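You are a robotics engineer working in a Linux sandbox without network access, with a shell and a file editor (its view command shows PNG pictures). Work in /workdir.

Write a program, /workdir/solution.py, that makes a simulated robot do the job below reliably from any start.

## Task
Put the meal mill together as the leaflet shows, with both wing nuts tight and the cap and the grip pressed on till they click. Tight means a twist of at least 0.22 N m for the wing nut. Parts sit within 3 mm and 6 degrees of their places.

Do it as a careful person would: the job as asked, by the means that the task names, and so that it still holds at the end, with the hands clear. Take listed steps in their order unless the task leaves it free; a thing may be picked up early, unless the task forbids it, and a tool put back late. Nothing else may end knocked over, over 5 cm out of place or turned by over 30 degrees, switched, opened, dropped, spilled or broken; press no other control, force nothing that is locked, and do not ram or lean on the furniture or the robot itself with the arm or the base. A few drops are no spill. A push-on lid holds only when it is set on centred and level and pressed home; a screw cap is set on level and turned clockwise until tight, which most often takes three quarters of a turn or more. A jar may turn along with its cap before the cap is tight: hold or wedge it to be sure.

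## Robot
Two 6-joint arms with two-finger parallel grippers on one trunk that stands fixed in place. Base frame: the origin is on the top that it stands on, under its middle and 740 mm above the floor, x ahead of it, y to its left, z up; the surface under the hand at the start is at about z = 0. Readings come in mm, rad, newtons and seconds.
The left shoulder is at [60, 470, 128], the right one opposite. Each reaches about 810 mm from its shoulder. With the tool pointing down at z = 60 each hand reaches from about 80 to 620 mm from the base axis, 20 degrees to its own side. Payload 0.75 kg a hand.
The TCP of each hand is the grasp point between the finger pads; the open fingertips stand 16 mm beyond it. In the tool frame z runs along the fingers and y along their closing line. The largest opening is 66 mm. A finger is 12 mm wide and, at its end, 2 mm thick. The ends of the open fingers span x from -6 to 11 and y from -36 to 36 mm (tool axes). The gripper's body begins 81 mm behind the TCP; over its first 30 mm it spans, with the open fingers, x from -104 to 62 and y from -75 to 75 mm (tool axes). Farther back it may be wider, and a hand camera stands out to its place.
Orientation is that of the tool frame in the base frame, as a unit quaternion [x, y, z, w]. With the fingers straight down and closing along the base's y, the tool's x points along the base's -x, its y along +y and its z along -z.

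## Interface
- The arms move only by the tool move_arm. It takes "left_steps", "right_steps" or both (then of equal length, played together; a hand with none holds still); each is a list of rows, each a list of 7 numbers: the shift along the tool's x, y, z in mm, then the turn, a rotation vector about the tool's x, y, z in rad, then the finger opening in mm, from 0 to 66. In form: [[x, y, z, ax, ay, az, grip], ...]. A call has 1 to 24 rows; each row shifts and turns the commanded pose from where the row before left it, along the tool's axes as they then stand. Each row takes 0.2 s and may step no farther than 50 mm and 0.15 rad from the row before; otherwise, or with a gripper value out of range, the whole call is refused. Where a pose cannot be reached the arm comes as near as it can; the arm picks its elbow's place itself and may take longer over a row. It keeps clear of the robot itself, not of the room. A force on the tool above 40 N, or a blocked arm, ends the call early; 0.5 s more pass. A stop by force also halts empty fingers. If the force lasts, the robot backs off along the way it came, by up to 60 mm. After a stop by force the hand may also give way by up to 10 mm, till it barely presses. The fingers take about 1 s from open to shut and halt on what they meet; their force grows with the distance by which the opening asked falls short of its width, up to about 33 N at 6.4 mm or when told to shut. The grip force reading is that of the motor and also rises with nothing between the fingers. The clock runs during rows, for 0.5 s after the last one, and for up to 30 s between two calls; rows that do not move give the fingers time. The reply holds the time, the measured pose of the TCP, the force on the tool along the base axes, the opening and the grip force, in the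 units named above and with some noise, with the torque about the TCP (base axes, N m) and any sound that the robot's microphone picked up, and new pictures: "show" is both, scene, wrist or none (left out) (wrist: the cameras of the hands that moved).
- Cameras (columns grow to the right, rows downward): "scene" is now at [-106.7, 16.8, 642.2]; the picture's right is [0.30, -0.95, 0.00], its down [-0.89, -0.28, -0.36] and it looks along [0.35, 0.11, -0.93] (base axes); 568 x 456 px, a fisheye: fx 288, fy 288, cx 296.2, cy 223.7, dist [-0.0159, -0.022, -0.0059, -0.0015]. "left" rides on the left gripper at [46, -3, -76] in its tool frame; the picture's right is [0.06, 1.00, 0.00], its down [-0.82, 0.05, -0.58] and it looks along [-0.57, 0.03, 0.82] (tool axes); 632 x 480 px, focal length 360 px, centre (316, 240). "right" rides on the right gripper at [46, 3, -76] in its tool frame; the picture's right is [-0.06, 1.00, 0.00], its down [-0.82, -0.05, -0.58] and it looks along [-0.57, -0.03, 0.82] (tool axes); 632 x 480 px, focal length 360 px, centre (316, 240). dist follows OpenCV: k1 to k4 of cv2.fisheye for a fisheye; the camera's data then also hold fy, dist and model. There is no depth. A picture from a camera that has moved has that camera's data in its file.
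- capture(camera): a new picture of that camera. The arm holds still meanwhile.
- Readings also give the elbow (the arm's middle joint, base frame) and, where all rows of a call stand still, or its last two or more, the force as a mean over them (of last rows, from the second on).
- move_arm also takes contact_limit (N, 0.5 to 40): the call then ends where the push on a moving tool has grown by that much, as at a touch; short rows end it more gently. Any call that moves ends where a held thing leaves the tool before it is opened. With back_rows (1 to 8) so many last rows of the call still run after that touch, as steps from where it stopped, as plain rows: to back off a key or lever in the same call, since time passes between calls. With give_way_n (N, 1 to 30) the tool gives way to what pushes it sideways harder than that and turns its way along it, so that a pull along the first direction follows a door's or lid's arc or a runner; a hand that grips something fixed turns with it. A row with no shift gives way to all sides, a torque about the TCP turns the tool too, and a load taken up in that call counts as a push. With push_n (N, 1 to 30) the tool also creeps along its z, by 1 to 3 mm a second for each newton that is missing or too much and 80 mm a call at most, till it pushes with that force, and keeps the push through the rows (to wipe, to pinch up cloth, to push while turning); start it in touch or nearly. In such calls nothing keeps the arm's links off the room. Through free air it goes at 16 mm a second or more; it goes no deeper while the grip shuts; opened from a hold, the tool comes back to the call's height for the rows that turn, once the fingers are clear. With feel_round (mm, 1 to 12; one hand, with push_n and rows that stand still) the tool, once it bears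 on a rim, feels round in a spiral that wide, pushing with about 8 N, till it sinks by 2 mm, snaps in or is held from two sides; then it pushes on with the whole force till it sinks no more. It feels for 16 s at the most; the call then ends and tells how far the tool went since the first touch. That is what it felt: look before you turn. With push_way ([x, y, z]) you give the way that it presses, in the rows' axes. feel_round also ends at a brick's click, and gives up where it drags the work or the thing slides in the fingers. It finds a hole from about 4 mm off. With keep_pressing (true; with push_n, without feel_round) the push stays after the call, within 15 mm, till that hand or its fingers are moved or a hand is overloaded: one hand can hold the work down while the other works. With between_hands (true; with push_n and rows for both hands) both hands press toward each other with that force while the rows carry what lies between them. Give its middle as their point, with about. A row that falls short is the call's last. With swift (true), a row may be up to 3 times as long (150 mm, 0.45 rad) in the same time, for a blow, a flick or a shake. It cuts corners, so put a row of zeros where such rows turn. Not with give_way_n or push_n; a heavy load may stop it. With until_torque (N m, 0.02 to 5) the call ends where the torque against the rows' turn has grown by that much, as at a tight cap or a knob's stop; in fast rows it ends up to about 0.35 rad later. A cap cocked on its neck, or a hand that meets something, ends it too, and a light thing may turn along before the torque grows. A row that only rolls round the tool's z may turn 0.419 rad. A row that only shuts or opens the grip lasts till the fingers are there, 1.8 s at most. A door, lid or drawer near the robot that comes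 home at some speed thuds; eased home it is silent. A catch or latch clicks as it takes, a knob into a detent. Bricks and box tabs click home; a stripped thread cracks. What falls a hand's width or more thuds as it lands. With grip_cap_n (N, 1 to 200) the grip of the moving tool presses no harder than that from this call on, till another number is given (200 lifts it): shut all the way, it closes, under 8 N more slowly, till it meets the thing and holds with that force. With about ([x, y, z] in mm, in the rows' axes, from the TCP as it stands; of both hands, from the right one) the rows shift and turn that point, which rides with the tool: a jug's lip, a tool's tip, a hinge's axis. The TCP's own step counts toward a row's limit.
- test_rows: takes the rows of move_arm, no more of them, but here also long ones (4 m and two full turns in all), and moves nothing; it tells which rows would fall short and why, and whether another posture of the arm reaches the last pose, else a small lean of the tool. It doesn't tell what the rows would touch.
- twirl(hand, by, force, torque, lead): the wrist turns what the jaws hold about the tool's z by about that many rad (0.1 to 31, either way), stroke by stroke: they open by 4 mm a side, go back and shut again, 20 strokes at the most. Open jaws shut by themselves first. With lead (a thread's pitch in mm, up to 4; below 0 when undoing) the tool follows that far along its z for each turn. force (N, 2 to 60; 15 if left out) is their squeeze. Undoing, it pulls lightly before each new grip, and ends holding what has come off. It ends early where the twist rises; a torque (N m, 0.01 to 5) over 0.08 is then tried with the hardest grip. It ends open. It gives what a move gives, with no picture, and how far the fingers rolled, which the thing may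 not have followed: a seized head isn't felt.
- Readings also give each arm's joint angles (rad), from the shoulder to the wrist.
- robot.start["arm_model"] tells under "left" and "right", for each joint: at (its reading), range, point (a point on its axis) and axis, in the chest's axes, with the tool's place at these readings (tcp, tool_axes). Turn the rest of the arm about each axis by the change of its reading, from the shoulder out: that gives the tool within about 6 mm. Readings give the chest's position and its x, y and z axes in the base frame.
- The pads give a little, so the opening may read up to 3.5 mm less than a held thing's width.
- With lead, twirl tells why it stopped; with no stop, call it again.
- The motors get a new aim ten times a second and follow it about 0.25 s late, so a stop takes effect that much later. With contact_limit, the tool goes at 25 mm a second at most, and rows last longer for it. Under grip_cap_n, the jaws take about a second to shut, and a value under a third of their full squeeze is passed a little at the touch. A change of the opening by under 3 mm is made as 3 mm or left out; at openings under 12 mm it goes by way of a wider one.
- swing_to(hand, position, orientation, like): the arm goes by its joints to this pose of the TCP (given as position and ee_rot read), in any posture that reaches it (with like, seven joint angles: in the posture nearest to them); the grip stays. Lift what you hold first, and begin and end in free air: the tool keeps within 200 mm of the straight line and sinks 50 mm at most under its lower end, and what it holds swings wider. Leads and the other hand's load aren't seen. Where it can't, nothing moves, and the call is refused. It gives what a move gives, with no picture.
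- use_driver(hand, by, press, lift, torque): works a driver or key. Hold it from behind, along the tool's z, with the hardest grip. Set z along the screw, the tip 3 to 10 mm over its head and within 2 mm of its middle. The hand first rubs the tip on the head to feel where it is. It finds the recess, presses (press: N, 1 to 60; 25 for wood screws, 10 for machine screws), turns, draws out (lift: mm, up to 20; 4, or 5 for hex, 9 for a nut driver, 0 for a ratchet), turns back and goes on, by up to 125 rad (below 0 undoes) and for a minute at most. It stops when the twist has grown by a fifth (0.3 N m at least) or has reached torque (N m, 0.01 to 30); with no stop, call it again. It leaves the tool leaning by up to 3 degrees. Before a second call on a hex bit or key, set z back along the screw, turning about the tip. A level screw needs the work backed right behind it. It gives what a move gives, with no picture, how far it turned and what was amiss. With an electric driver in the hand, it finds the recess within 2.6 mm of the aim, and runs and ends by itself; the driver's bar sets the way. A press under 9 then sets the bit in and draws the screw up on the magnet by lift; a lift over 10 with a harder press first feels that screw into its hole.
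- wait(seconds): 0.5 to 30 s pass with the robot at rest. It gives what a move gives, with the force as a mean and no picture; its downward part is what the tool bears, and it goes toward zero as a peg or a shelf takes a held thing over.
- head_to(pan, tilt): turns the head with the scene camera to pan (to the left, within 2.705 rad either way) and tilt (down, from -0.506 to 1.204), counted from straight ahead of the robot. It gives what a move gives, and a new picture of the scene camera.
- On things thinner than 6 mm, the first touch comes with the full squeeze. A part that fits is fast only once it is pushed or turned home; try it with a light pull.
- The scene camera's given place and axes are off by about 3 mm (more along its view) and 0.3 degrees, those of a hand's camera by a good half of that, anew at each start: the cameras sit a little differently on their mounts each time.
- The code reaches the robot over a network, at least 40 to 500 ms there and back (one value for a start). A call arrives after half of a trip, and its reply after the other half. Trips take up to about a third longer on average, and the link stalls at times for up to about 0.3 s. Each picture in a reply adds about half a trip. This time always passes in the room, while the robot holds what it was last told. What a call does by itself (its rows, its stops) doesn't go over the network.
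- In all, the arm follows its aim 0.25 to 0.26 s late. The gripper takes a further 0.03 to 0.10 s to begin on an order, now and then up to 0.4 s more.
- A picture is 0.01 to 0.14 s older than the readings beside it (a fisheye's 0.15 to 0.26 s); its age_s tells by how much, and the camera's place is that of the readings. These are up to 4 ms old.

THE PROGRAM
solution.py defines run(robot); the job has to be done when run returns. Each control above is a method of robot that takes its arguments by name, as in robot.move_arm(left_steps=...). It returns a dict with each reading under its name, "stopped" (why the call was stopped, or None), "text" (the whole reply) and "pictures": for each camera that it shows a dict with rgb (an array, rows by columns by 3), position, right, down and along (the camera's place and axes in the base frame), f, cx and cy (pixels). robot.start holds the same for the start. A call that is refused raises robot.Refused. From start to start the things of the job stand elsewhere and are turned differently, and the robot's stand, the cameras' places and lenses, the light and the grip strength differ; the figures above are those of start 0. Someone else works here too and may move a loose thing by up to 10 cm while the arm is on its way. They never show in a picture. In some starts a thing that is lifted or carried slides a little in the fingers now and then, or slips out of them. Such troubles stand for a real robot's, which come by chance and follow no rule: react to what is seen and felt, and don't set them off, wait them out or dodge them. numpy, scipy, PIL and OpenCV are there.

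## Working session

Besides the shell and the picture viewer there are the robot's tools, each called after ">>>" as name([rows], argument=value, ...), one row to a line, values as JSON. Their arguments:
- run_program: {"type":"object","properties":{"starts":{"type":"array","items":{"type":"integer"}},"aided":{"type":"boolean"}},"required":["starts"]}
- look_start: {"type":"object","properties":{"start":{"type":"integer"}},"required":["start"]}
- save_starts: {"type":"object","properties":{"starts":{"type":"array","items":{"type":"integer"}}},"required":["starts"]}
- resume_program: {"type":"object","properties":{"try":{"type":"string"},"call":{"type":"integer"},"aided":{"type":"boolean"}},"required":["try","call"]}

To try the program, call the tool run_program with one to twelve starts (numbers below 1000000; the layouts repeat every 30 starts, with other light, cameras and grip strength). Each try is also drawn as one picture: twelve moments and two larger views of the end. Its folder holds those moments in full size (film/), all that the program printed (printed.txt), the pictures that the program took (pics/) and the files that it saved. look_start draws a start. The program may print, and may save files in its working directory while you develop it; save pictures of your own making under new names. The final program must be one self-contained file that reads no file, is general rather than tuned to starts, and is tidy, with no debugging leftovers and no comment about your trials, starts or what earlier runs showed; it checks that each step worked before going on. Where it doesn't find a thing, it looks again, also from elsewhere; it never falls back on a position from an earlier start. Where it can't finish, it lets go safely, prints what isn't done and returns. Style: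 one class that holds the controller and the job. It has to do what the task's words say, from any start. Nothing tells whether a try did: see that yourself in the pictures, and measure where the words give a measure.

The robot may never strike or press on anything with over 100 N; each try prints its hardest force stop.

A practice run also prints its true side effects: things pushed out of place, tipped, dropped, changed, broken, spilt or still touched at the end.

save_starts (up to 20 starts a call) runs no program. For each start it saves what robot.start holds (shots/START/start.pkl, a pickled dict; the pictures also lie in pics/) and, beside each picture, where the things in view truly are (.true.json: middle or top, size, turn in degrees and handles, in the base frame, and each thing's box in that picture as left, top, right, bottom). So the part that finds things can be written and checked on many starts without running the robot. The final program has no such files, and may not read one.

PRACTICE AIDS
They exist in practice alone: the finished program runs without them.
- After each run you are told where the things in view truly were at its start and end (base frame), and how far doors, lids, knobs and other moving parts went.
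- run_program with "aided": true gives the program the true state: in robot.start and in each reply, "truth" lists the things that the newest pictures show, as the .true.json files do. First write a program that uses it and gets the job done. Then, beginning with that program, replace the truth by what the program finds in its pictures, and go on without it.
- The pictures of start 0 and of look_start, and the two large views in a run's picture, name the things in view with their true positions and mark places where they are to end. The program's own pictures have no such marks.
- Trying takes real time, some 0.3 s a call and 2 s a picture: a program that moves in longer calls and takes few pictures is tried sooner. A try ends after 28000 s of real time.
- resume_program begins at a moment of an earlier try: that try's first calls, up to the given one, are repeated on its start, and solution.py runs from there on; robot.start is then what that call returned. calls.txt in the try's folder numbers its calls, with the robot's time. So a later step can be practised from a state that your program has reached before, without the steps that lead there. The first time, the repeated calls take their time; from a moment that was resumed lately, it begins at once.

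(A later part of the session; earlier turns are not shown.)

```bash
cd /workdir && cat src/b_parts.py src/c_see.py
```

```text
# ------------------------------------------------------------------------- the parts
# Each has its origin in the middle of its bottom. Ears, lugs and wings lie along y.

ROUND = 24
PITCHES = (0, -12, 12, -24, 24, -33, 33, -40, 40, -44, 46, 50, 54)
STEEP_PITCHES = (*PITCHES, -50, -60, 62, -72, 72, -84, 84)


def pinches(width, spots, depth, pitches=PITCHES, headings=(0,)):
    """Grips that close on a spot of a part, depth behind the fingertips. The first spot is best."""
    return [Record(width=width, cost=0.3 * rank + abs(pitch) / 100,
                   pose=shift(*spot) @ pointing(radians(heading), radians(pitch)) @ shift(-3, 0, depth - 16))
            for rank, spot in enumerate(spots) for heading in headings for pitch in pitches]


def round_pinches(width, z, depth=5, headings=(0,)):
    """Grips across a turned part; those off its axis are for when it lies on its side."""
    return [*pinches(width, [(0, 0, z)], depth, STEEP_PITCHES, headings),
            *(grip for x in (-2.5, 2.5) for grip in pinches(width, [(x, 0, z)], depth, (-43, -40, 47, 50), headings))]


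def kind_of(colour, lofts, order=ROUND, tilts=(0,), grips=(), painted=None):
    """A kind of thing. It looks the same at order turns, and can rest at these tilts about y."""
    mesh = solid(*lofts)
    middle = (mesh.corners.min(0) + mesh.corners.max(0)) / 2
    rests = [ry(radians(tilt)) @ shift(*-middle) for tilt in tilts]
    cloud = cloud_of(mesh, 3.0 if len(grips) or len(lofts) > 9 else 6.0)
    return Record(colour=colour, mesh=mesh, paint=solid(*lofts[:painted]), cloud=cloud, middle=middle,
                  radius=norm(mesh.corners - middle, axis=1).max(), order=order,
                  rests=[shift(z=-placed(rest, mesh.corners)[:, 2].min()) @ rest for rest in rests],
                  grips=[g for g in grips if gap(placed(inv(g.pose), cloud), BODY_PLANES) > 8])


def collar_half(inner, outer, z0, z1, notch):
    rings = []
    for share in np.linspace(0, 1, 13):
        radius, z = np.array([(inner, z0), (inner, z1), (outer, z1), (outer, z0)]).T
        angle = share * pi + (1 - 2 * share) * np.arcsin(notch / radius)
        rings.append(np.c_[radius * np.cos(angle), radius * np.sin(angle), z])
    return capped(*rings)


def tray_ring(inset, z):
    x, y0, y1, c = 29 - inset, inset - 28, 60 - inset, 1.5
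    return np.array([(c - x, y0, z), (x - c, y0, z), (x, y0 + c, z), (x, y1 - c, z),
                     (x - c, y1, z), (c - x, y1, z), (-x, y1 - c, z), (-x, y0 + c, z)], float)


POST = 75.0
CRANK_ARM = 110.0
WING = placed(rz(pi / 2) @ rx(pi / 2),
              prism([(7.5, 2), (12, 3), (19, 12), (19, 20), (12.3, 21), (7.5, 13)], -2, 2))
WALL_PINCHES = [Record(width=2.0, cost=0.1 + abs(pitch) / 100 + abs(abs(side) - 30) / 200,
                       pose=rz(radians(side)) @ shift(48.5, 0, 47) @ ry(radians(24))
                       @ pointing(way * pi / 2, radians(pitch)) @ shift(-3, 0, -8))
                for side in (-45, -30, -15, 0, 15, 30, 45) for way in (-1, 1) for pitch in (-20, 0, 20, 35)]

KINDS = {
    'mill': kind_of('red', [
        box(-75.2, 59.9, -85.2, 85.2, 0, 5.5), box(-50.1, 50.1, -50.1, 50.1, 46.3, 73),
        box(45, 50.1, -50.1, 50.1, 5.5, 46.3),
        lathe((37.5, 73), (37.5, 87.4), (29.9, 87.4), (29.9, 79.3), (24.2, 79.3), (24.2, 73.1), (4.85, 73.1),
              (4.85, 73.05), count=32),
        *both_ways(box(-50.1, 50.1, 34.2, 50.1, 5.5, 46.3), box(-11.7, 11.7, 50.1, 87, 49.5, 73),
                   collar_half(29.9, 37.5, 87.4, 95.1, 6.3),
                   lathe((3.9, 73), (3.9, 208), (2.9, 209.8), (0, 209.8), count=16) + (0, POST, 0))], 1),
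    'pan': kind_of('dark', [
        box(-4.7, 4.7, -60, -28, 10, 32),
        capped(tray_ring(0, 0), tray_ring(0, 34), tray_ring(1.2, 34), tray_ring(1.2, 1.2))], 1,
        grips=pinches(9.4, [(0, -43, 22), (0, -48, 22)], 10, (0, -15, 15, -25, 25, -35, 35, 45), (90, 270)),
        painted=1),
    'shaft': kind_of('steel', [
        lathe((0, 0), (3.2, 0), (4.5, 2), (4.5, 20), (8, 20), (8, 25.5), square(10, 25.5), square(10, 89),
              (5, 96.6), (5, 165.5), square(7, 165.5), square(7, 178.7), (3, 183), (3, 193.4), (1.2, 196),
              (0, 196))], 4, (91.2,),
        pinches(10, [(0, 0, 145), (0, 0, 110)], 12, STEEP_PITCHES, (0, 22, 45, 68))),
    'cone burr': kind_of('dark', [
        lathe((0, 0), (21.3, 0), (13.2, 33), (12.5, 34), square(10.6, 34), square(10.6, 0))], 4, (0, 104, 180),
        pinches(30, [(0, 0, 24), (0, 0, 16)], 8, STEEP_PITCHES, range(0, 90, 15))),
    'worm': kind_of('gold', [
        lathe((0, 0), (11.6, 0), (11.6, 32), square(10.5, 32), square(10.5, 0))], 4, (0, 90, 180),
        pinches(23, [(0, 0, 19)], 8, STEEP_PITCHES, range(0, 90, 15))),
    'ring burr': kind_of('dark', [
        lathe((23.8, 0), (29.2, 0), (29.2, 28), (23.8, 28), (23.8, 0), count=32),
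        *both_ways(box(-4.8, 4.8, 28.5, 36, 8.4, 17.7))], 2, (0,),
        pinches(58, [(0, 0, 20), (0, 0, 16)], 8, STEEP_PITCHES, range(45, 136, 9))),
    'hopper': kind_of('steel', [
        lathe((30.5, 0), (34, 0), (34, 12), (58, 66), (56.6, 66), (30.6, 12.7), (23.5, 12.7), (23.5, 10),
              (30.5, 10), (30.5, 0), count=32),
        *both_ways(box(-13.5, 13.5, 56.5, 88, 61.2, 66), mouth(circle(4.95, 66), 0, POST))], 2,
        grips=WALL_PINCHES),
    'spacer': kind_of('dark', [lathe((4.3, 0), (9, 0), (9, 20), (4.5, 20), (4.3, 0))], ROUND, (0, 90),
                      round_pinches(18, 12, 6)),
    'bridge': kind_of('red', [
        box(-14, 14, -90.2, 90.2, 0, 10), mouth(circle(8.1, 10)), *both_ways(mouth(circle(4.8, 10), 0, POST))], 2,
        grips=pinches(28, [(0, 0, 5), (0, 20, 5), (0, -20, 5)], 4, PITCHES[:9], (90,))),
    'bush': kind_of('gold', [
        lathe((5.2, 0), (8, 0), (8, 10), (12.1, 10), (12.1, 22), (5.2, 22), (5.2, 0))], ROUND, (0, 90, 180),
        [*round_pinches(24, 16.5, 4), *pinches(24, [(0, 0, 14)], 4, (-140, -130, 130, 140))]),
    'wing nut': kind_of('gold', [lathe((4.3, 0), (8, 0), (8, 11), (4.3, 11), (4.3, 0)), *both_ways(WING)], 2,
                        (0, 90), round_pinches(38, 16)),
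    'setting ring': kind_of('gold', [lathe((5.2, 0), (16.4, 0), (16.4, 14), (5.3, 14), (5.2, 0))], ROUND, (0, 90),
                            round_pinches(32, 9)),
    'crank': kind_of('dark', [
        lathe((0, 0), (12, 0), (12, 14), square(7.3, 14), square(7.3, 0)), box(8, CRANK_ARM - 7, -7, 7, 5, 13),
        lathe((0, 0), (11, 0), (11, 14), (0, 14)) + (CRANK_ARM, 0, 0),
        lathe((3.9, 14), (3.9, 42.5), (2.5, 45), (0, 45), count=16) + (CRANK_ARM, 0, 0)], 1,
        grips=pinches(14, [(30, 0, 9), (45, 0, 9), (65, 0, 9)], 5, PITCHES[:9], (0, 180)), painted=3),
    'grip': kind_of('wood', [
        lathe((0, 1), (4.2, 1), (4.2, 0), (13.1, 0), (13.1, 34.5), (15.6, 47.4), (13.3, 57), (8, 60), (0, 60))],
        ROUND, (0, 87), [*pinches(26, [(0, 0, 26)], 8, STEEP_PITCHES), *pinches(31, [(0, 0, 45)], 10)]),
    'cap': kind_of('dark', [lathe((0, 1), (3.2, 1), (3.2, 0), (10, 0), (10, 16), (6, 20), (0, 20))], ROUND,
                   (0, 90, 180), [*round_pinches(20, 10, 6), *pinches(20, [(0, 0, 9)], 5, (-140, -130, 130, 140))]),
    'block': kind_of('brown', [box(-35, 35, -55, 55, 0, 26)], 2),
    'board': kind_of('brown', [box(-50, 50, -50, 50, 0, 12),
                               *(box(x - 3, x + 3, y - 3, y + 3, 12, 20) for x in (-26, 26) for y in (-26, 26))], 4),
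    'rest': kind_of('brown', both_ways(box(-28, 28, 39, 51, 0, 12)), 2),
}


# -------------------------------------------------------------------------- pictures


def camera_pose(picture):
    pose = shift(*picture['position'])
    pose[:3, :3] = Rotation.from_matrix(np.c_[picture['right'], picture['down'], picture['along']]).as_matrix()
    return pose


def project(view, points):
    """The pixels of points that are given in the camera's frame."""
    if view.dist is None:
        return points[..., :2] / points[..., 2:] * view.focal + view.centre
    angle = np.arctan2(norm(points[..., :2], axis=-1, keepdims=True), points[..., 2:])
    radius = angle * np.polyval([*view.dist[::-1], 1], angle**2)
    return unit(points[..., :2]) * radius * view.focal + view.centre


def pixels_of(view, points):
    return project(view, placed(inv(view.pose), points))


def ground(view, pixels, z=0.0):
    """Where the rays through some pixels meet the level z."""
    flat = (np.asarray(pixels, float) - view.centre) / view.focal
    if view.dist is not None:
        angle = radius = norm(flat, axis=-1, keepdims=True)
        for _ in range(8):
            angle = np.minimum(radius / np.polyval([*view.dist[::-1], 1], angle**2), 1.5)
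        flat = unit(flat) * np.tan(angle)
    rays = np.concatenate([flat, np.ones_like(flat[..., :1])], -1) @ view.pose[:3, :3].T
    return view.pose[:3, 3] + rays * (z - view.pose[2, 3]) / np.minimum(rays[..., 2:], -1e-6)


def in_picture(view, pixels, border=4):
    size = np.array(view.image.shape[1::-1])
    return ((pixels >= border) & (pixels < size - border - 1)).all(-1)


def facing(mesh, pose):
    """The triangles that face the camera, of a mesh posed in the camera's frame."""
    triangles = placed(pose, mesh.corners)[mesh.triangles]
    a, b, c = triangles.transpose(1, 0, 2)
    return triangles[((np.cross(b - a, c - a) * a).sum(1) < 0) & (triangles[..., 2].min(1) > 1)]


def hidden(points, triangles):
    """Which points lie behind any of the triangles, both in the camera's frame."""
    out = np.zeros(len(points), bool)
    if not len(points):
        return out
    spots, flat = points[:, :2] / points[:, 2:], triangles[..., :2] / triangles[..., 2:]
    near = ((flat.max(1) > spots.min(0)) & (flat.min(1) < spots.max(0))).all(1)
    flat, depths = flat[near], triangles[near, :, 2]
    low, high, x, y = flat.min(1), flat.max(1), spots[:, :1], spots[:, 1:]
    i, j = np.nonzero((x > low[:, 0]) & (x < high[:, 0]) & (y > low[:, 1]) & (y < high[:, 1]))
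    d = flat[j] - spots[i, None]
    share = d[:, [1, 2, 0], 0] * d[:, [2, 0, 1], 1] - d[:, [1, 2, 0], 1] * d[:, [2, 0, 1], 0]
    share /= share.sum(1, keepdims=True) - 1e-18
    depth = 1 / ((share / depths[j]).sum(1) + 1e-12)
    out[i[(share.min(1) >= 0) & (depth < points[i, 2] - 0.7)]] = True
    return out


def outline(view, mesh, pose, screens=(), spacing=3.0):
    """Points along the edges that a camera sees of a mesh, with their pixels and normals."""
    seen = inv(view.pose) @ pose
    starts, ends = placed(seen, mesh.corners)[mesh.edges.T]
    front = (mesh.normals @ seen[:3, :3].T * starts[:, None]).sum(2) < 0
    shown = (front[:, 0] != front[:, 1]) | (mesh.sharp & front.all(1))
    edge = np.nonzero(shown & (starts[:, 2] > 5) & (ends[:, 2] > 5))[0]
    lengths = norm(project(view, starts[edge]) - project(view, ends[edge]), axis=1).clip(1e-6, 900)
    marks = np.arange(spacing / 2, lengths.sum(), spacing)
    which = np.searchsorted(lengths.cumsum(), marks)
    edge, share = edge[which], 1 - (lengths.cumsum()[which] - marks) / lengths[which]
    points = starts[edge] + (ends - starts)[edge] * share[:, None]
    keep = np.nonzero(in_picture(view, project(view, points)))[0]
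    keep = keep[~hidden(points[keep], np.concatenate([facing(mesh, seen), *screens]))]
    edge, share, points = edge[keep], share[keep], points[keep]
    pixels = project(view, points)
    along = unit(project(view, points + 0.1 * unit(ends - starts)[edge]) - pixels)
    return Record(points=placed(inv(seen), points), pixels=pixels, edge=edge, share=share,
                  normals=along[:, ::-1] * (-1, 1))


def find_edges(view, line, reach):
    """For each point of an outline the likeliest edge across it, and that edge's weight."""
    steps = np.arange(-reach - 1, reach + 1.01, 0.5)
    across = line.pixels[:, None] + steps[:, None] * line.normals[:, None]
    along = (line.normals[:, ::-1] * (1, -1))[:, None]
    colours = sum(cv2.remap(view.image, (across + k * along).astype(np.float32), None, cv2.INTER_LINEAR,
                            borderMode=cv2.BORDER_REPLICATE) for k in (-1.5, 0, 1.5)) / 3
    slope = 100 * norm(colours[:, 2:] - colours[:, :-2], axis=2) / (colours[:, 1:-1].mean(2) + 40)
    before, here, after, steps = slope[:, :-2], slope[:, 1:-1], slope[:, 2:], steps[2:-2]
    merit = (here >= before) * (here > after) * np.sqrt(here) * np.exp(-0.5 * (steps / (0.6 * reach)) ** 2)
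    best = np.arange(len(merit)), merit.argmax(1)
    curve = np.minimum(before[best] - 2 * here[best] + after[best], -1e-6)
    offset = np.clip(steps[best[1]] + 0.25 * (before[best] - after[best]) / curve, -reach, reach)
    weight = np.clip((here[best] - 2.5) / 8, 0, 1) * (merit[best] > 0)
    return line.pixels + offset[:, None] * line.normals, weight


def loose(item, sigma, pivot=None):
    """Lets refine move a thing or a view: sigma holds for the axes of the frame pivot."""
    pivot = shift(*item.pose[:3, 3]) if pivot is None else pivot
    return Record(item=item, pivot=pivot, rest=inv(pivot) @ item.pose, step=np.zeros(6),
                  sigma=np.maximum(sigma, 1e-6))


def refine(views, things, freedoms, reaches=(6, 4, 3, 2, 2), screens=(), focus=None):
    """Moves the loose things and views till the things' outlines lie on the pictures' edges.

    Edges near the point focus count most. Each thing is left with its count of outline
    points and the share of them that fit.
    """
    prior = np.concatenate([free.sigma for free in freedoms]) ** -2.0
    for reach in reaches:
        matches = []
        for view in views:
            faces = [(t, facing(t.kind.mesh, inv(view.pose) @ t.pose)) for t in (*things, *screens)]
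            for thing in things:
                line = outline(view, thing.kind.mesh, thing.pose,
                               [*view.screens, *(f for t, f in faces if t is not thing)])
                if len(line.points):
                    matches.append((view, thing, line, *find_edges(view, line, reach)))
        scale = max(0.5, reach / 4)
        for _ in range(3):
            for thing in things:
                thing.count = thing.hits = 0
            normal, pull = np.diag(prior), prior * np.concatenate([free.step for free in freedoms])
            for view, thing, line, goal, weight in matches:
                world = placed(thing.pose, line.points)
                miss = ((pixels_of(view, world + np.r_[np.zeros((1, 3)), 0.01 * np.eye(3)][:, None]) - goal)
                        * line.normals).sum(2)
                miss, slope = miss[0], (miss[1:] - miss[0]).T / 0.01
                jacobian = np.zeros((len(miss), len(freedoms), 6))
                for i, free in enumerate(freedoms):
                    if free.item is thing or free.item is view:
                        push = slope @ free.pivot[:3, :3] * (1 if free.item is thing else -1)
                        lever = placed(inv(free.pivot), world) - free.step[:3]
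                        jacobian[:, i] = np.c_[push, np.cross(lever, push)]
                jacobian = jacobian.reshape(len(miss), -1)
                trust = weight / (1 + (miss / scale) ** 2) ** 2 / (3 * scale**2)
                if focus is not None:
                    trust /= 1 + (norm(world - focus, axis=1) / 60) ** 2
                normal += jacobian.T @ (jacobian * trust[:, None])
                pull += jacobian.T @ (trust * miss)
                thing.count += len(miss)
                thing.hits += weight[abs(miss) < 0.9].sum()
            for free, change in zip(freedoms, np.linalg.solve(normal, pull).reshape(-1, 6)):
                free.step = free.step - change
                free.item.pose = free.pivot @ nudge(free.step) @ free.rest
    for thing in things:
        thing.fit = thing.hits / max(thing.count, 20)


def edge_map(image):
    """For each pixel the direction of its edge, as a vector of twice the angle."""
    gx, gy = (cv2.Sobel(image, cv2.CV_32F, *way) / 8 for way in ((1, 0), (0, 1)))
    xx, xy, yy = (gx * gx).sum(2), (gx * gy).sum(2), (gy * gy).sum(2)
    strength = np.clip((100 * np.sqrt(xx + yy) / (image.mean(2) + 40) - 2.5) / 10, 0, 1)
    weight = strength / (np.hypot(xx - yy, 2 * xy) + 1e-6)
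    return cv2.GaussianBlur(np.dstack([(xx - yy) * weight, 2 * xy * weight]), (0, 0), 0.8)


def silhouette(view, triangles):
    """The mask that some triangles, in the camera's frame, cover in the picture."""
    mask = np.zeros(view.image.shape[:2], np.uint8)
    for corners in np.round(project(view, triangles).clip(-2000, 2000) * 16).astype(np.int32):
        cv2.fillConvexPoly(mask, corners, 1, shift=4)
    return mask


def best_shift(view, mesh, pose, reach, paint=None, colour=None):
    """The shift in pixels at which a posed mesh matches the picture best, and how well.

    The match counts the edges and, given a map of a colour, how that fills the mesh paint.
    """
    line = outline(view, mesh, pose, view.screens, spacing=2.0)
    if len(line.pixels) < 12:
        return np.zeros(2), 0.0
    spots = np.round(line.pixels).astype(int)
    low, size = spots.min(0) - 4, np.ptp(spots, axis=0) + 9
    nx, ny = line.normals.T
    pattern = np.zeros((size[1], size[0], 3), np.float32)
    np.add.at(pattern, tuple((spots - low).T[::-1]), np.c_[nx * nx - ny * ny, 2 * nx * ny, 0 * nx] / len(nx))

    def window(layer, grow):
        return cv2.warpAffine(layer, np.c_[np.eye(2), grow - low], tuple(map(int, size + 2 * grow)))

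    layers = np.dstack([window(view.edges, reach), window(view.clear if colour is None else colour, reach)])
    if colour is not None:
        mask, clear = window(silhouette(view, facing(paint, inv(view.pose) @ pose)), 0), window(view.clear, 0)
        inside = cv2.erode(mask, np.ones((3, 3))) * clear
        around = (cv2.dilate(mask, np.ones((7, 7))) - mask) * clear
        pattern[..., 2] = inside / (inside.sum() + 1) - around / (around.sum() + 1)
        pattern /= 2
    scores = cv2.matchTemplate(layers, pattern, cv2.TM_CCORR)
    y, x = np.unravel_index(scores.argmax(), scores.shape)
    return np.array([x - reach, y - reach], float), float(scores[y, x])


def above(values, limit, softness=0.08):
    return np.clip((values - limit) / softness + 0.5, 0, 1)


def colour_maps(image, clear, table):
    """How well each pixel matches each of the things' colours, judged against the table's."""
    colour = (image + 3) / (table + 3)
    value = colour.max(2)
    coarse = cv2.resize(np.where(clear > 0, value, 1), None, fx=0.1, fy=0.1, interpolation=cv2.INTER_AREA)
    value /= cv2.resize(percentile_filter(coarse, 70, 21).clip(0.6, 1.5), value.shape[::-1])
    green, blue = colour[..., 1] / colour[..., 0], colour[..., 2] / colour[..., 1]
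    grey = above(green, 0.87) * above(blue, 0.82)
    warm = above(green, 0.56) * above(0.9, green)
    maps = {'dark': grey * above(0.62, value, 0.16), 'steel': grey * above(0.86, value, 0.2),
            'gold': above(green, 0.56) * above(0.6, blue, 0.14), 'red': above(0.56, green),
            'wood': warm * above(blue, 0.54) * above(0.84, blue) * above(value, 0.58, 0.2),
            'brown': warm * above(blue, 0.66) * above(0.8, value, 0.2)}
    return {name: (match * clear).astype(np.float32) for name, match in maps.items()}


def scale_at(view, point):
    """Pixels per mm."""
    return view.focal / norm(point - view.pose[:3, 3])


def middle_of(thing):
    return placed(thing.pose, thing.kind.middle)


def match(views, kind, pose):
    """How well a thing at this pose suits the views, from 0 to about 1."""
    return np.mean([best_shift(view, kind.mesh, pose, 0, kind.paint, view.colours[kind.colour])[1]
                    for view in views])


def locate(views, thing, starts, reach, sigma, level=True, keep=3):
    """Tries a thing near each of the start poses and leaves it where it suits the views best.

    From a start it may shift by reach mm: on its level, or else across the first view.
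    """
    view, kind, trials = views[0], thing.kind, []
    for pose in starts:
        middle = placed(pose, kind.middle)
        scale = scale_at(view, middle)
        offset, score = best_shift(view, kind.mesh, pose, int(reach * scale), kind.paint, view.colours[kind.colour])
        moved = (ground(view, pixels_of(view, middle) + offset, middle[2]) - middle if level
                 else view.pose[:3, :2] @ offset / scale)
        trials.append((score, shift(*moved) @ pose))
    results = []
    for _, pose in sorted(trials, key=lambda trial: -trial[0])[:keep]:
        thing.pose = pose
        refine(views, [thing], [loose(thing, sigma, shift(*middle_of(thing)))], (6, 4, 3, 2))
        results.append((match(views, kind, thing.pose), thing.fit, thing.pose))
    thing.score, thing.fit, thing.pose = max(results, key=lambda result: result[0] + result[1])
    return thing.score


def resting_poses(kind, x, y, z=0.0, step=20):
    """The ways that a thing can rest with its middle over a spot, in turns of step degrees."""
    poses = []
    for rest in kind.rests:
        span = 360 // kind.order if abs(rest[2, 2]) > 0.9 else 360
        poses += [shift(x, y, z) @ rz(radians(yaw)) @ rest for yaw in range(0, span, step)]
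    return poses
```

```bash
cd /workdir && cat src/d_job.py src/e_look.py
```

```text
# --------------------------------------------------------------------------- the job

DOWN = np.array([0.0, 0.0, -1.0])
ROOM_LOW, ROOM_HIGH = np.array([-900.0, -900.0, -9.0]), np.array([395.0, 740.0, 2000.0])
WORK_AREA = np.array(list(product(range(-320, 321, 40), range(-500, 501, 40), [10])), float)
APPROACH = 55.0


def stage(name, base, seat, gates, entry=None, way=DOWN, drop=2.0, order=None, nose=(0, 0, 0)):
    """One part's place in the frame of its base, and the way in.

    Gates are the distances before the seat at which it has to find a close fit, and entry
    is where it is still clear of everything. It may be let go drop mm before the seat.
    """
    return Record(name=name, base=base, seat=seat, gates=gates, entry=entry or gates[0] + 22, way=np.array(way),
                  drop=drop, order=order or KINDS[name].order, nose=nose)


STAGES = [
    stage('shaft', 'mill', shift(z=53), (20,), 55),
    stage('pan', 'mill', shift(-16, 0, 6.5) @ rz(-pi / 2), (94,), 104, (1.0, 0, 0), nose=(0, 20, 34)),
    stage('cone burr', 'shaft', shift(z=25.5), (170, 140, 70), drop=20),
    stage('worm', 'shaft', shift(z=59.5), (136, 106, 36), drop=12),
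    stage('ring burr', 'mill', shift(z=79.3) @ rz(pi / 2), (16,), 195, drop=6),
    stage('hopper', 'mill', shift(z=96.5), (52, 11), 178, nose=(0, 0, 66)),
    stage('spacer', 'mill', shift(0, POST, 162.5), (47,)),
    stage('spacer', 'mill', shift(0, -POST, 162.5), (47,)),
    stage('bridge', 'mill', shift(z=182.5), (66, 27)),
    stage('bush', 'shaft', shift(z=129.5), (66, 36, 10)),
    stage('wing nut', 'mill', shift(0, POST, 192.5), (17,), order=ROUND),
    stage('wing nut', 'mill', shift(0, -POST, 192.5), (17,), order=ROUND),
    stage('setting ring', 'shaft', shift(z=151.5), (44, 14)),
    stage('crank', 'shaft', shift(z=165.5), (30, 17)),
    stage('cap', 'shaft', shift(z=179.5), (16,)),
    stage('grip', 'crank', shift(CRANK_ARM, 0, 14), (31,)),
]


class Assembler:
    """Controls both arms and does the job."""

    def __init__(self, robot):
        self.robot = robot
        self.random = np.random.default_rng(0)
        self.things = []
        self.sightings = []
        self.table_colour = {}
        self.mill = None
        self.arms = {}
        for hand in SIDE:
            read = reading_pose(robot.start, hand)
            lens = inv(read) @ camera_pose(robot.start['pictures'][hand])
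            self.arms[hand] = Record(
                given_lens=lens, lens=lens, offsets=np.zeros(6), mount=np.eye(4), trim=np.eye(4), aim=read,
                joints=backward(hand, read), way=np.zeros(6), lag=np.zeros(6), order=FULL_OPENING,
                opening=robot.start[hand + '_opening'], load=None, held=None,
                rest=backward(hand, shift(250, -450 * SIDE[hand], 330) @ pointing(0.3 * SIDE[hand], 0)))

    # ------------------------------------------------------------------------ moving

    def pose_at(self, hand, joints=None):
        """The true pose of the tool at these joint readings, or at the present ones."""
        arm = self.arms[hand]
        return forward(hand, (arm.joints if joints is None else joints) + arm.offsets) @ arm.mount @ arm.trim

    def joints_for(self, hand, pose):
        arm = self.arms[hand]
        return backward(hand, pose @ inv(arm.mount @ arm.trim)) - arm.offsets

    def note(self, reply):
        """Takes in the readings of a reply."""
        self.reply = reply
        for hand, arm in self.arms.items():
            self.note_pose(hand, reading_pose(reply, hand))
            arm.opening = reply[hand + '_opening']

    def note_pose(self, hand, read):
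        arm = self.arms[hand]
        joints = backward(hand, read)
        arm.joints = np.where(np.isnan(joints), arm.joints, joints)
        if arm.load is not None:
            arm.load.pose = self.pose_at(hand) @ arm.held

    def send(self, hand, aims, **options):
        """Commands a row for each aim. Returns whether all of them were carried out."""
        arm, rows = self.arms[hand], []
        for aim in aims:
            step = step_of(inv(arm.aim) @ aim)
            count = int(max(norm(step[:3]) / 49, norm(step[3:]) / 0.148)) + 1
            for pose in between(arm.aim, aim, count):
                rows.append([*map(float, step_of(inv(arm.aim) @ pose)), float(arm.order)])
                arm.aim = pose
        for first in range(0, len(rows), 24):
            reply = self.robot.move_arm(**{hand + '_steps': rows[first:first + 24]}, **options)
            self.note(reply)
            if reply['stopped'] or 'as far as the arm can' in reply['text']:
                arm.aim = reading_pose(reply, hand)
                return False
        return True

    def follow(self, hand, path, touching=False, **options):
        """Leads the joints along a path, allowing for their sag and for their friction."""
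        arm, aims = self.arms[hand], []
        last, run = arm.joints, np.zeros(6)
        for joints in path:
            change, last = joints - last, joints
            arm.way = np.clip(arm.way + change / 0.002, -1, 1)
            run = np.where(run * change < 0, 0, run) + change
            aims.append(joints + arm.lag + JOINT_FRICTION * arm.way)
        done = self.send(hand, forward(hand, aims), **options)
        if done and not touching:
            arm.lag = np.clip(arm.lag + 0.8 * (abs(run) > 0.005) * (last - arm.joints), -0.06, 0.06)
        return done

    def straight(self, hand, pose, pace=10.0, **options):
        """Moves the tool along a straight line, by about pace mm a row."""
        start = self.pose_at(hand)
        step = step_of(inv(start) @ pose)
        count = int(max(norm(step[:3]), 200 * norm(step[3:])) / pace) + 1
        path = self.joints_for(hand, between(start, pose, count))
        path = path[np.cumsum(joint_room(path) < -0.12) == 0]
        return len(path) > 0 and self.follow(hand, path, **options) and len(path) == count

    def error_from(self, hand, pose, way=DOWN):
        """How far the tool is from a pose; an error along way counts half."""
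        error = step_of(inv(pose) @ self.pose_at(hand))
        offset = pose[:3, :3] @ error[:3]
        return max(norm(np.cross(offset, way)), abs(offset @ way) / 2, norm(error[3:]) * 45)

    def settle(self, hand, pose, way=DOWN, back=7.0, tolerance=0.6, tries=5):
        """Brings the tool exactly to a pose, with all joints arriving as if it went on along way."""
        goal = self.joints_for(hand, pose)
        before = self.joints_for(hand, shift(*(-back * way)) @ pose)
        if min(joint_room(goal), joint_room(before)) < -0.12:
            return np.inf
        before -= 0.007 * np.where(goal > before, 1, -1)
        for _ in range(tries):
            lead = int(norm((before - self.arms[hand].joints) * JOINT_LEVER) / 15) + 2
            self.follow(hand, [*np.linspace(self.arms[hand].joints, before, lead)[1:], before,
                               *np.linspace(before, goal, 6)[1:]])
            if self.error_from(hand, pose, way) < tolerance:
                break
        return self.error_from(hand, pose, way)

    def open_to(self, hand, opening, **options):
        arm = self.arms[hand]
        arm.order = float(np.clip(opening, 0, FULL_OPENING))
        self.send(hand, [arm.aim] * 2, **options)

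    def fixtures(self, without=()):
        """Points on all that stands still."""
        clouds = [placed(t.pose, t.kind.cloud) for t in self.things if not any(t is w for w in without)]
        clouds += [MAST, *(PEDESTAL + shoulder * (1, 1, 0) for shoulder in SHOULDER.values())]
        return np.concatenate(clouds).astype(np.float32)

    def arm_cloud(self, hand, joints):
        elbow, wrist, _ = (frame[:3, 3] for frame in links(hand, joints + self.arms[hand].offsets))
        return np.concatenate([placed(self.pose_at(hand, joints), HAND_CLOUD), rod_cloud(elbow, wrist, 36),
                               rod_cloud(SHOULDER[hand], elbow, 45)]).astype(np.float32)

    def obstacles(self, hand):
        """Points on all that this hand could hit."""
        other = OTHER[hand]
        return np.r_[self.fixtures([self.arms[hand].load]), self.arm_cloud(other, self.arms[other].joints)]

    def clearance(self, hand, joints, points, opening=None, floor=0.0, enough=40.0):
        """The least gap between the arm, at these joints, and the points, the table or the walls."""
        arm = self.arms[hand]
        opening = arm.order if opening is None else opening
        elbow, wrist, tool = links(hand, joints + arm.offsets)
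        elbow, wrist, tool = elbow[:3, 3], wrist[:3, 3], tool @ arm.mount
        corners = HAND_CORNERS + np.outer(HAND_CORNERS[:, 2] > -60, (0, opening / 2, 0)) * np.sign(HAND_CORNERS)
        corners = placed(tool, corners)
        if arm.load is not None:
            load = box_corners(arm.load.kind.mesh.corners)
            corners = np.r_[corners, placed(tool @ arm.held, load)]
        reach = np.r_[corners, [wrist, elbow]] - self.mill.pose[:3, 3]
        gaps = [enough, corners[:, 2].min() - floor, (ROOM_HIGH - reach).min()]
        near = within(points, corners.min(0) - enough, corners.max(0) + enough)
        if arm.load is not None:
            inside = placed(inv(tool @ arm.held), near)
            gaps.append(np.maximum(load.min(0) - inside, inside - load.max(0)).max(1).min(initial=enough))
        near = ((near - tool[:3, 3]) @ tool[:3, :3]).astype(np.float32)
        gaps.append(gap(within(near, (-107 - enough, -999, -999), (68 + enough, 999, enough - 64)), BODY_PLANES) - 2)
        near[:, 1] = abs(near[:, 1]) - opening / 2
        gaps.append(gap(within(near, np.array([-27, 0, -75]) - enough, np.array([27, 24, 16]) + enough), FINGER_PLANES))
        for start, end, radius in ((wrist, elbow, 40), (elbow, 0.6 * elbow + 0.4 * SHOULDER[hand], 44)):
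            near = within(points, np.minimum(start, end) - radius - enough, np.maximum(start, end) + radius + enough)
            near = near - start
            share = np.clip(near @ (end - start) / norm(end - start) ** 2, 0, 1)
            gaps.append(norm(near - share[:, None] * (end - start), axis=1).min(initial=99) - radius)
        return min(gaps)

    def route(self, hand, goal, margin):
        """Joint positions by which the arm gets to goal without touching anything, or None."""
        arm, points = self.arms[hand], self.obstacles(hand)
        ends = np.array([arm.joints, goal])
        end_gaps = np.array([self.clearance(hand, q, points, enough=margin + 3) for q in ends])
        end_spots = forward(hand, ends)[:, :3, 3]

        def free(joints):
            away = norm(end_spots - forward(hand, joints)[:3, 3], axis=1)
            need = min(margin, (end_gaps - 3 + 0.12 * away).min())
            return self.clearance(hand, joints, points, enough=margin) >= need

        nodes = [arm.rest]
        for end in ends:
            pose = self.pose_at(hand, end)
            nodes += [self.joints_for(hand, shift(z=rise) @ pose @ shift(z=-back))
                      for rise, back in ((25, 0), (60, 0), (130, 0), (0, 40), (40, 70))]
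            nodes += [end - (0, lift, bend, 0, 0, 0)
                      for lift, bend in ((0.15, 0), (0.35, 0), (0.7, 0), (0.6, -0.4), (0.2, 0.5))]
        for extra in (0, 25, 60, 120):
            mixes = self.random.uniform(size=(extra, 6))
            nodes += list(ends[0] * mixes + ends[1] * (1 - mixes) - (0, 0.4, 0, 0, 0, 0)
                          + self.random.normal(size=(extra, 6)) * 0.35)
            nodes = [q for q in nodes if joint_room(q) > 0 and free(q)]
            graph = np.array([*ends, *nodes])
            lengths = norm((graph[:, None] - graph) * JOINT_LEVER, axis=2) + 30
            tested = set()
            while True:
                total, before = dijkstra(lengths, indices=1, return_predecessors=True)
                if np.isinf(total[0]):
                    break
                chain = [0]
                while chain[-1] != 1:
                    chain.append(before[chain[-1]])
                for a, b in zip(chain, chain[1:]):
                    if (a, b) not in tested:
                        tested.add((a, b))
                        steps = np.linspace(graph[a], graph[b], int(lengths[a, b] / 20) + 2)[1:-1]
                        if not all(free(q) for q in self.random.permutation(steps)):
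                            lengths[a, b] = lengths[b, a] = 0
                            break
                else:
                    return graph[chain]
        return None

    def travel(self, hand, goal, margin=25.0):
        """Takes the arm through free air to the joint position goal."""
        route = self.route(hand, goal, margin) if joint_room(goal) > -0.12 else None
        if route is None:
            return False
        path = []
        for first, last in zip(route, route[1:]):
            count = int(norm((last - first) * JOINT_LEVER) / 32) + 3
            path += [first + (last - first) * (1 - np.cos(pi * (i + 1) / count)) / 2 for i in range(count)]
        self.arms[hand].trim = np.eye(4)
        return self.follow(hand, path)

    def park(self, hand):
        arm = self.arms[hand]
        if abs(arm.joints - arm.rest).max() > 0.1:
            self.travel(hand, arm.rest)

    # ----------------------------------------------------------------------- looking

    def look(self, camera):
        """Takes a picture and gives it its true pose, its edges and its colours."""
        picture = self.robot.capture(camera=camera)['pictures'][camera]
        image = cv2.GaussianBlur(picture['rgb'].astype(np.float32), (0, 0), 0.7)
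        view = Record(camera=camera, image=image, focal=picture['f'], dist=picture.get('dist'),
                      centre=np.array([picture['cx'], picture['cy']]) - 0.5, pose=camera_pose(picture), screens=[])
        if camera in SIDE:
            arm, other = self.arms[camera], OTHER[camera]
            self.note_pose(camera, view.pose @ inv(arm.given_lens))
            view.joints, view.pose = arm.joints, self.pose_at(camera) @ arm.lens
            view.screens = [facing(solid(*fingers(arm.opening, 0.9)), inv(arm.lens)),
                            facing(solid(*fingers(self.arms[other].opening, 1.5), *HAND_BODY),
                                   inv(view.pose) @ self.pose_at(other))]
        self.digest(view)
        return view

    def digest(self, view):
        view.clear = np.ones(view.image.shape[:2], np.float32)
        for screen in view.screens:
            view.clear *= 1 - silhouette(view, screen)
        view.edges = edge_map(view.image) * view.clear[..., None]
        spots = self.shown(view, view.pose, WORK_AREA + (self.mill.pose[:3, 3] if self.mill else (300, 0, 0)))[1]
        if len(spots) > 15 or view.camera not in self.table_colour:
            self.table_colour[view.camera] = np.median(view.image[spots[:, 1], spots[:, 0]], axis=0)
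        view.colours = colour_maps(view.image, view.clear, self.table_colour[view.camera])

    @staticmethod
    def shown(view, pose, points, border=4):
        """Which points this view's camera would show from a pose, and their pixels."""
        seen = placed(inv(pose), points)
        pixels = np.round(project(view, seen).clip(-9, 9999)).astype(int)
        shown = (seen[:, 2] > 1) & in_picture(view, pixels, border)
        shown[shown] = view.clear[pixels[shown, 1], pixels[shown, 0]] > 0
        return shown, pixels[shown]

    def viewpoints(self, hand, target, distances, elevations, rolls=(0,), turn=15):
        """The joint positions at which the hand's camera looks at a point."""
        distance, elevation, heading, roll = np.array(
            list(product(distances, elevations, range(0, 360, turn), rolls)), float).T
        tools = pointing(radians(heading), radians(55 - elevation)) @ rz(radians(roll))
        cameras = tools @ self.arms[hand].lens
        tools[:, :3, 3] = target - cameras[:, :3, 3] - cameras[:, :3, 2] * distance[:, None]
        joints = self.joints_for(hand, tools)
        return joints[joint_room(joints) > 0.05]

    def face(self, hand, target, radius, distances, elevations, cost_of, keep_off=(), floor=50.0):
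        """Takes the hand's camera to a clear view of a point. cost_of judges the lines of sight."""
        arm = self.arms[hand]
        choices = self.viewpoints(hand, target, distances, elevations)
        eyes = (self.pose_at(hand, choices) @ arm.lens)[:, :3, 3]
        costs = cost_of(target - eyes) + norm((choices - arm.joints) * JOINT_LEVER, axis=1) / 3000
        points = np.concatenate([self.obstacles(hand), *keep_off])
        around = points[norm(points - target, axis=1) > radius] - target
        for i in np.argsort(costs):
            ray = unit(eyes[i] - target)
            ahead = around[(around @ ray > 0) & (around @ ray < norm(eyes[i] - target))]
            if (norm(np.cross(ahead, ray), axis=1).min(initial=99) > 9
                    and self.clearance(hand, choices[i], points, FULL_OPENING, floor, 22) >= 22):
                arm.order = FULL_OPENING
                if self.travel(hand, choices[i]):
                    return True
        return False

    # ------------------------------------------------------------------- calibrating

    def find_mill(self):
        """Finds the mill's body, the largest red thing, with the head's camera."""
        kind = KINDS['mill']
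        for pan, tilt in ((0.0, 1.1), (0.3, 0.95), (-0.3, 0.95)):
            self.note(self.robot.head_to(pan=pan, tilt=tilt))
            view = self.look('scene')
            spots = ground(view, np.dstack(np.indices(view.clear.shape)[::-1]), 40)
            red = (view.colours['red'] > 0.5) & (abs(spots - (375, 0, 40)) < (275, 450, 1)).all(2)
            count, _, sizes, centres = cv2.connectedComponentsWithStats(
                cv2.morphologyEx(red.astype(np.uint8), cv2.MORPH_OPEN, np.ones((5, 5))))
            if count > 1:
                x, y, _ = ground(view, centres[1 + sizes[1:, cv2.CC_STAT_AREA].argmax()], 45)
                mill = Record(name='mill', kind=kind, seated=True)
                starts = [shift(x, y) @ rz(radians(yaw)) for yaw in range(-40, 41, 10)]
                if locate([view], mill, starts, 30, (10, 10, 0, 0, 0, 0.2)) > 0.4:
                    self.mill = mill
                    self.things.append(mill)
                    return True
        return False

    def fit_lens(self, hand, views):
        """Finds where the camera truly sits on the hand, from the open fingers in its pictures."""
        arm, steps = self.arms[hand], []
        for view in views:
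            seen = Record(**{**vars(view), 'pose': arm.given_lens, 'screens': [], 'edges': edge_map(view.image)})
            tips = Record(kind=Record(mesh=solid(*fingers(FULL_OPENING, 0, FINGER))), pose=np.eye(4))
            offset, _ = best_shift(seen, tips.kind.mesh, tips.pose, 20)
            free = loose(seen, (2, 2, 2, 0.003, 0.003, 0.003), seen.pose)
            free.step[:2] = -offset * 100 / seen.focal
            seen.pose = seen.pose @ nudge(free.step)
            refine([seen], [tips], [free], (10, 6, 4, 3, 2, 2))
            steps.append(free.step)
        arm.lens = arm.given_lens @ nudge(np.median(steps, axis=0))

    def sight_mill(self, view):
        """Finds the mill in a hand's picture and keeps that for the calibration."""
        mill = self.mill
        offset, _ = best_shift(view, mill.kind.mesh, mill.pose, 60, mill.kind.mesh, view.colours['red'])
        view.pose = view.pose @ nudge([0, 0, 0, offset[1] / view.focal, -offset[0] / view.focal, 0])
        refine([view], [mill], [loose(view, (30, 30, 30, 0.2, 0.2, 0.2), mill.pose @ shift(z=70))],
               (14, 10, 7, 5, 3, 2, 2))
        if mill.fit > 0.4 and mill.count > 300:
            self.sightings.append((view.camera, view.joints, inv(view.pose) @ mill.pose))

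    def fit_arms(self):
        """Finds the joint offsets, the hands' mounts and the mill's pose that suit all sightings."""
        first, middle = self.mill.pose, shift(z=70)

        def apply(x):
            self.mill.pose = shift(x[0], x[1]) @ first @ rz(x[2] / 300)
            for arm, values in zip(self.arms.values(), x[3:].reshape(2, 12)):
                arm.offsets, arm.mount = values[:6] / 300, nudge(np.r_[values[6:9], values[9:] / 300])

        def residuals(x):
            apply(x)
            errors = np.array([inv(self.mill.pose @ middle) @ self.pose_at(hand, joints) @ self.arms[hand].lens
                               @ seen @ middle for hand, joints, seen in self.sightings])
            return np.r_[(step_of(errors) * (1, 1, 1, 200, 200, 200)).ravel(), 0.06 * x]

        result = least_squares(residuals, np.zeros(27), loss='soft_l1')
        apply(result.x)
        return result.fun[:-27].reshape(-1, 6)

    def tour(self, hand, goals):
        """Takes a picture from each of some joint positions high over the table."""
        arm, goals, views = self.arms[hand], list(goals), []
        while goals:
            goal = goals.pop(int(norm((goals - arm.joints) * JOINT_LEVER, axis=1).argmin()))
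            if self.travel(hand, goal, 35):
                views.append(self.look(hand))
        self.park(hand)
        return views

    def calibrate(self):
        """Shows the mill to each hand's camera from widely different postures. Returns the views."""
        views = []
        for hand in SIDE:
            points, choices = self.obstacles(hand), []
            for distance in range(280, 700, 50):
                if len(choices) < 120 or distance < 450:
                    choices += [q for q in self.viewpoints(hand, placed(self.mill.pose, (0, 0, 70)), [distance],
                                                           range(15, 90, 8), (-30, 0, 30))
                                if self.clearance(hand, q, points, floor=225) >= 36]
            choices, chosen = np.array(choices), [self.arms[hand].joints]
            for _ in range(9):
                chosen.append(choices[norm(choices[:, None] - chosen, axis=2).min(1).argmax()])
            own = self.tour(hand, chosen[1:])
            for view in own:
                self.sight_mill(view)
            self.fit_lens(hand, own)
            views += own
        self.misfit = self.fit_arms()
        for view in views:
            view.pose = self.pose_at(view.camera, view.joints) @ self.arms[view.camera].lens
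        return views

    # ----------------------------------------------------------------- finding things

    def covered(self, view, pose, spots):
        """Which spots this view's camera would show well from a pose."""
        rays = pose[:3, 3] - spots
        return self.shown(view, pose, spots, 30)[0] & (norm(rays, axis=1) < 560) & (unit(rays)[:, 2] > 0.7)

    def survey(self, views):
        """Adds views from above till they show each spot of the work area twice."""
        spots = placed(self.mill.pose, WORK_AREA)
        for hand in SIDE:
            sample = next(view for view in views if view.camera == hand)
            own = spots[:, 1] * SIDE[hand] < 20
            points = self.obstacles(hand)
            choices = np.concatenate([self.viewpoints(hand, spot, (400,), (65, 85), turn=45)
                                      for spot in spots[own][::5]])
            cover = np.array([self.covered(sample, pose, spots) & own
                              for pose in self.pose_at(hand, choices) @ self.arms[hand].lens])
            need, goals = 2.0 - sum(self.covered(view, view.pose, spots) for view in views), []
            while len(goals) < 6:
                gains = cover @ need.clip(0, 2) ** 2
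                best = gains.argmax()
                if gains[best] < 12:
                    break
                if self.clearance(hand, choices[best], points, floor=215) >= 36:
                    goals.append(choices[best])
                    need -= cover[best]
                cover[norm(choices - choices[best], axis=1) < 0.25] = False
            views += self.tour(hand, goals)
        return views

    def inspect(self, thing):
        """Looks closely at a loose part, and finds out where and how it rests."""
        kind, middle = thing.kind, middle_of(thing)
        nearest = 130 + kind.radius * 1.3
        for hand in sorted(SIDE, key=lambda hand: norm(SHOULDER[hand] - middle)):
            self.park(OTHER[hand])
            steep = 62 if thing.name == 'shaft' else 75
            if self.face(hand, middle, kind.radius + 12, np.array([0, 40, 90]) + nearest, (42, 54, 64, 75, 85),
                         lambda rays: abs(np.degrees(np.arcsin(unit(rays)[:, 2])) + steep) / 40
                         + norm(rays, axis=1) / 150):
                view = self.look(hand)
                x, y, _ = middle
                level = max(0.0, placed(thing.pose, kind.mesh.corners)[:, 2].min())
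                starts = [thing.pose]
                if thing.name != 'shaft':
                    starts += resting_poses(kind, x, y, level)
                else:
                    starts += [thing.pose @ rz(radians(yaw)) for yaw in range(15, 90, 15)]
                locate([view], thing, starts, 14, (5, 5, 0.5, 0.002, 0.002, 0.2))
                if thing.name == 'wing nut' and thing.fit < 0.6:
                    centre = shift(*middle_of(thing))
                    starts = [thing.pose @ shift(z=10) @ ry(nod) @ rz(roll) @ shift(z=-10)
                              for roll in (-0.5, -0.25, 0, 0.25, 0.5) for nod in (-0.3, 0, 0.3)]
                    locate([view], thing, starts, 5, (5, 5, 2, 0.2, 0.2, 0.2))
                return thing.score > 0.35
        return False
```

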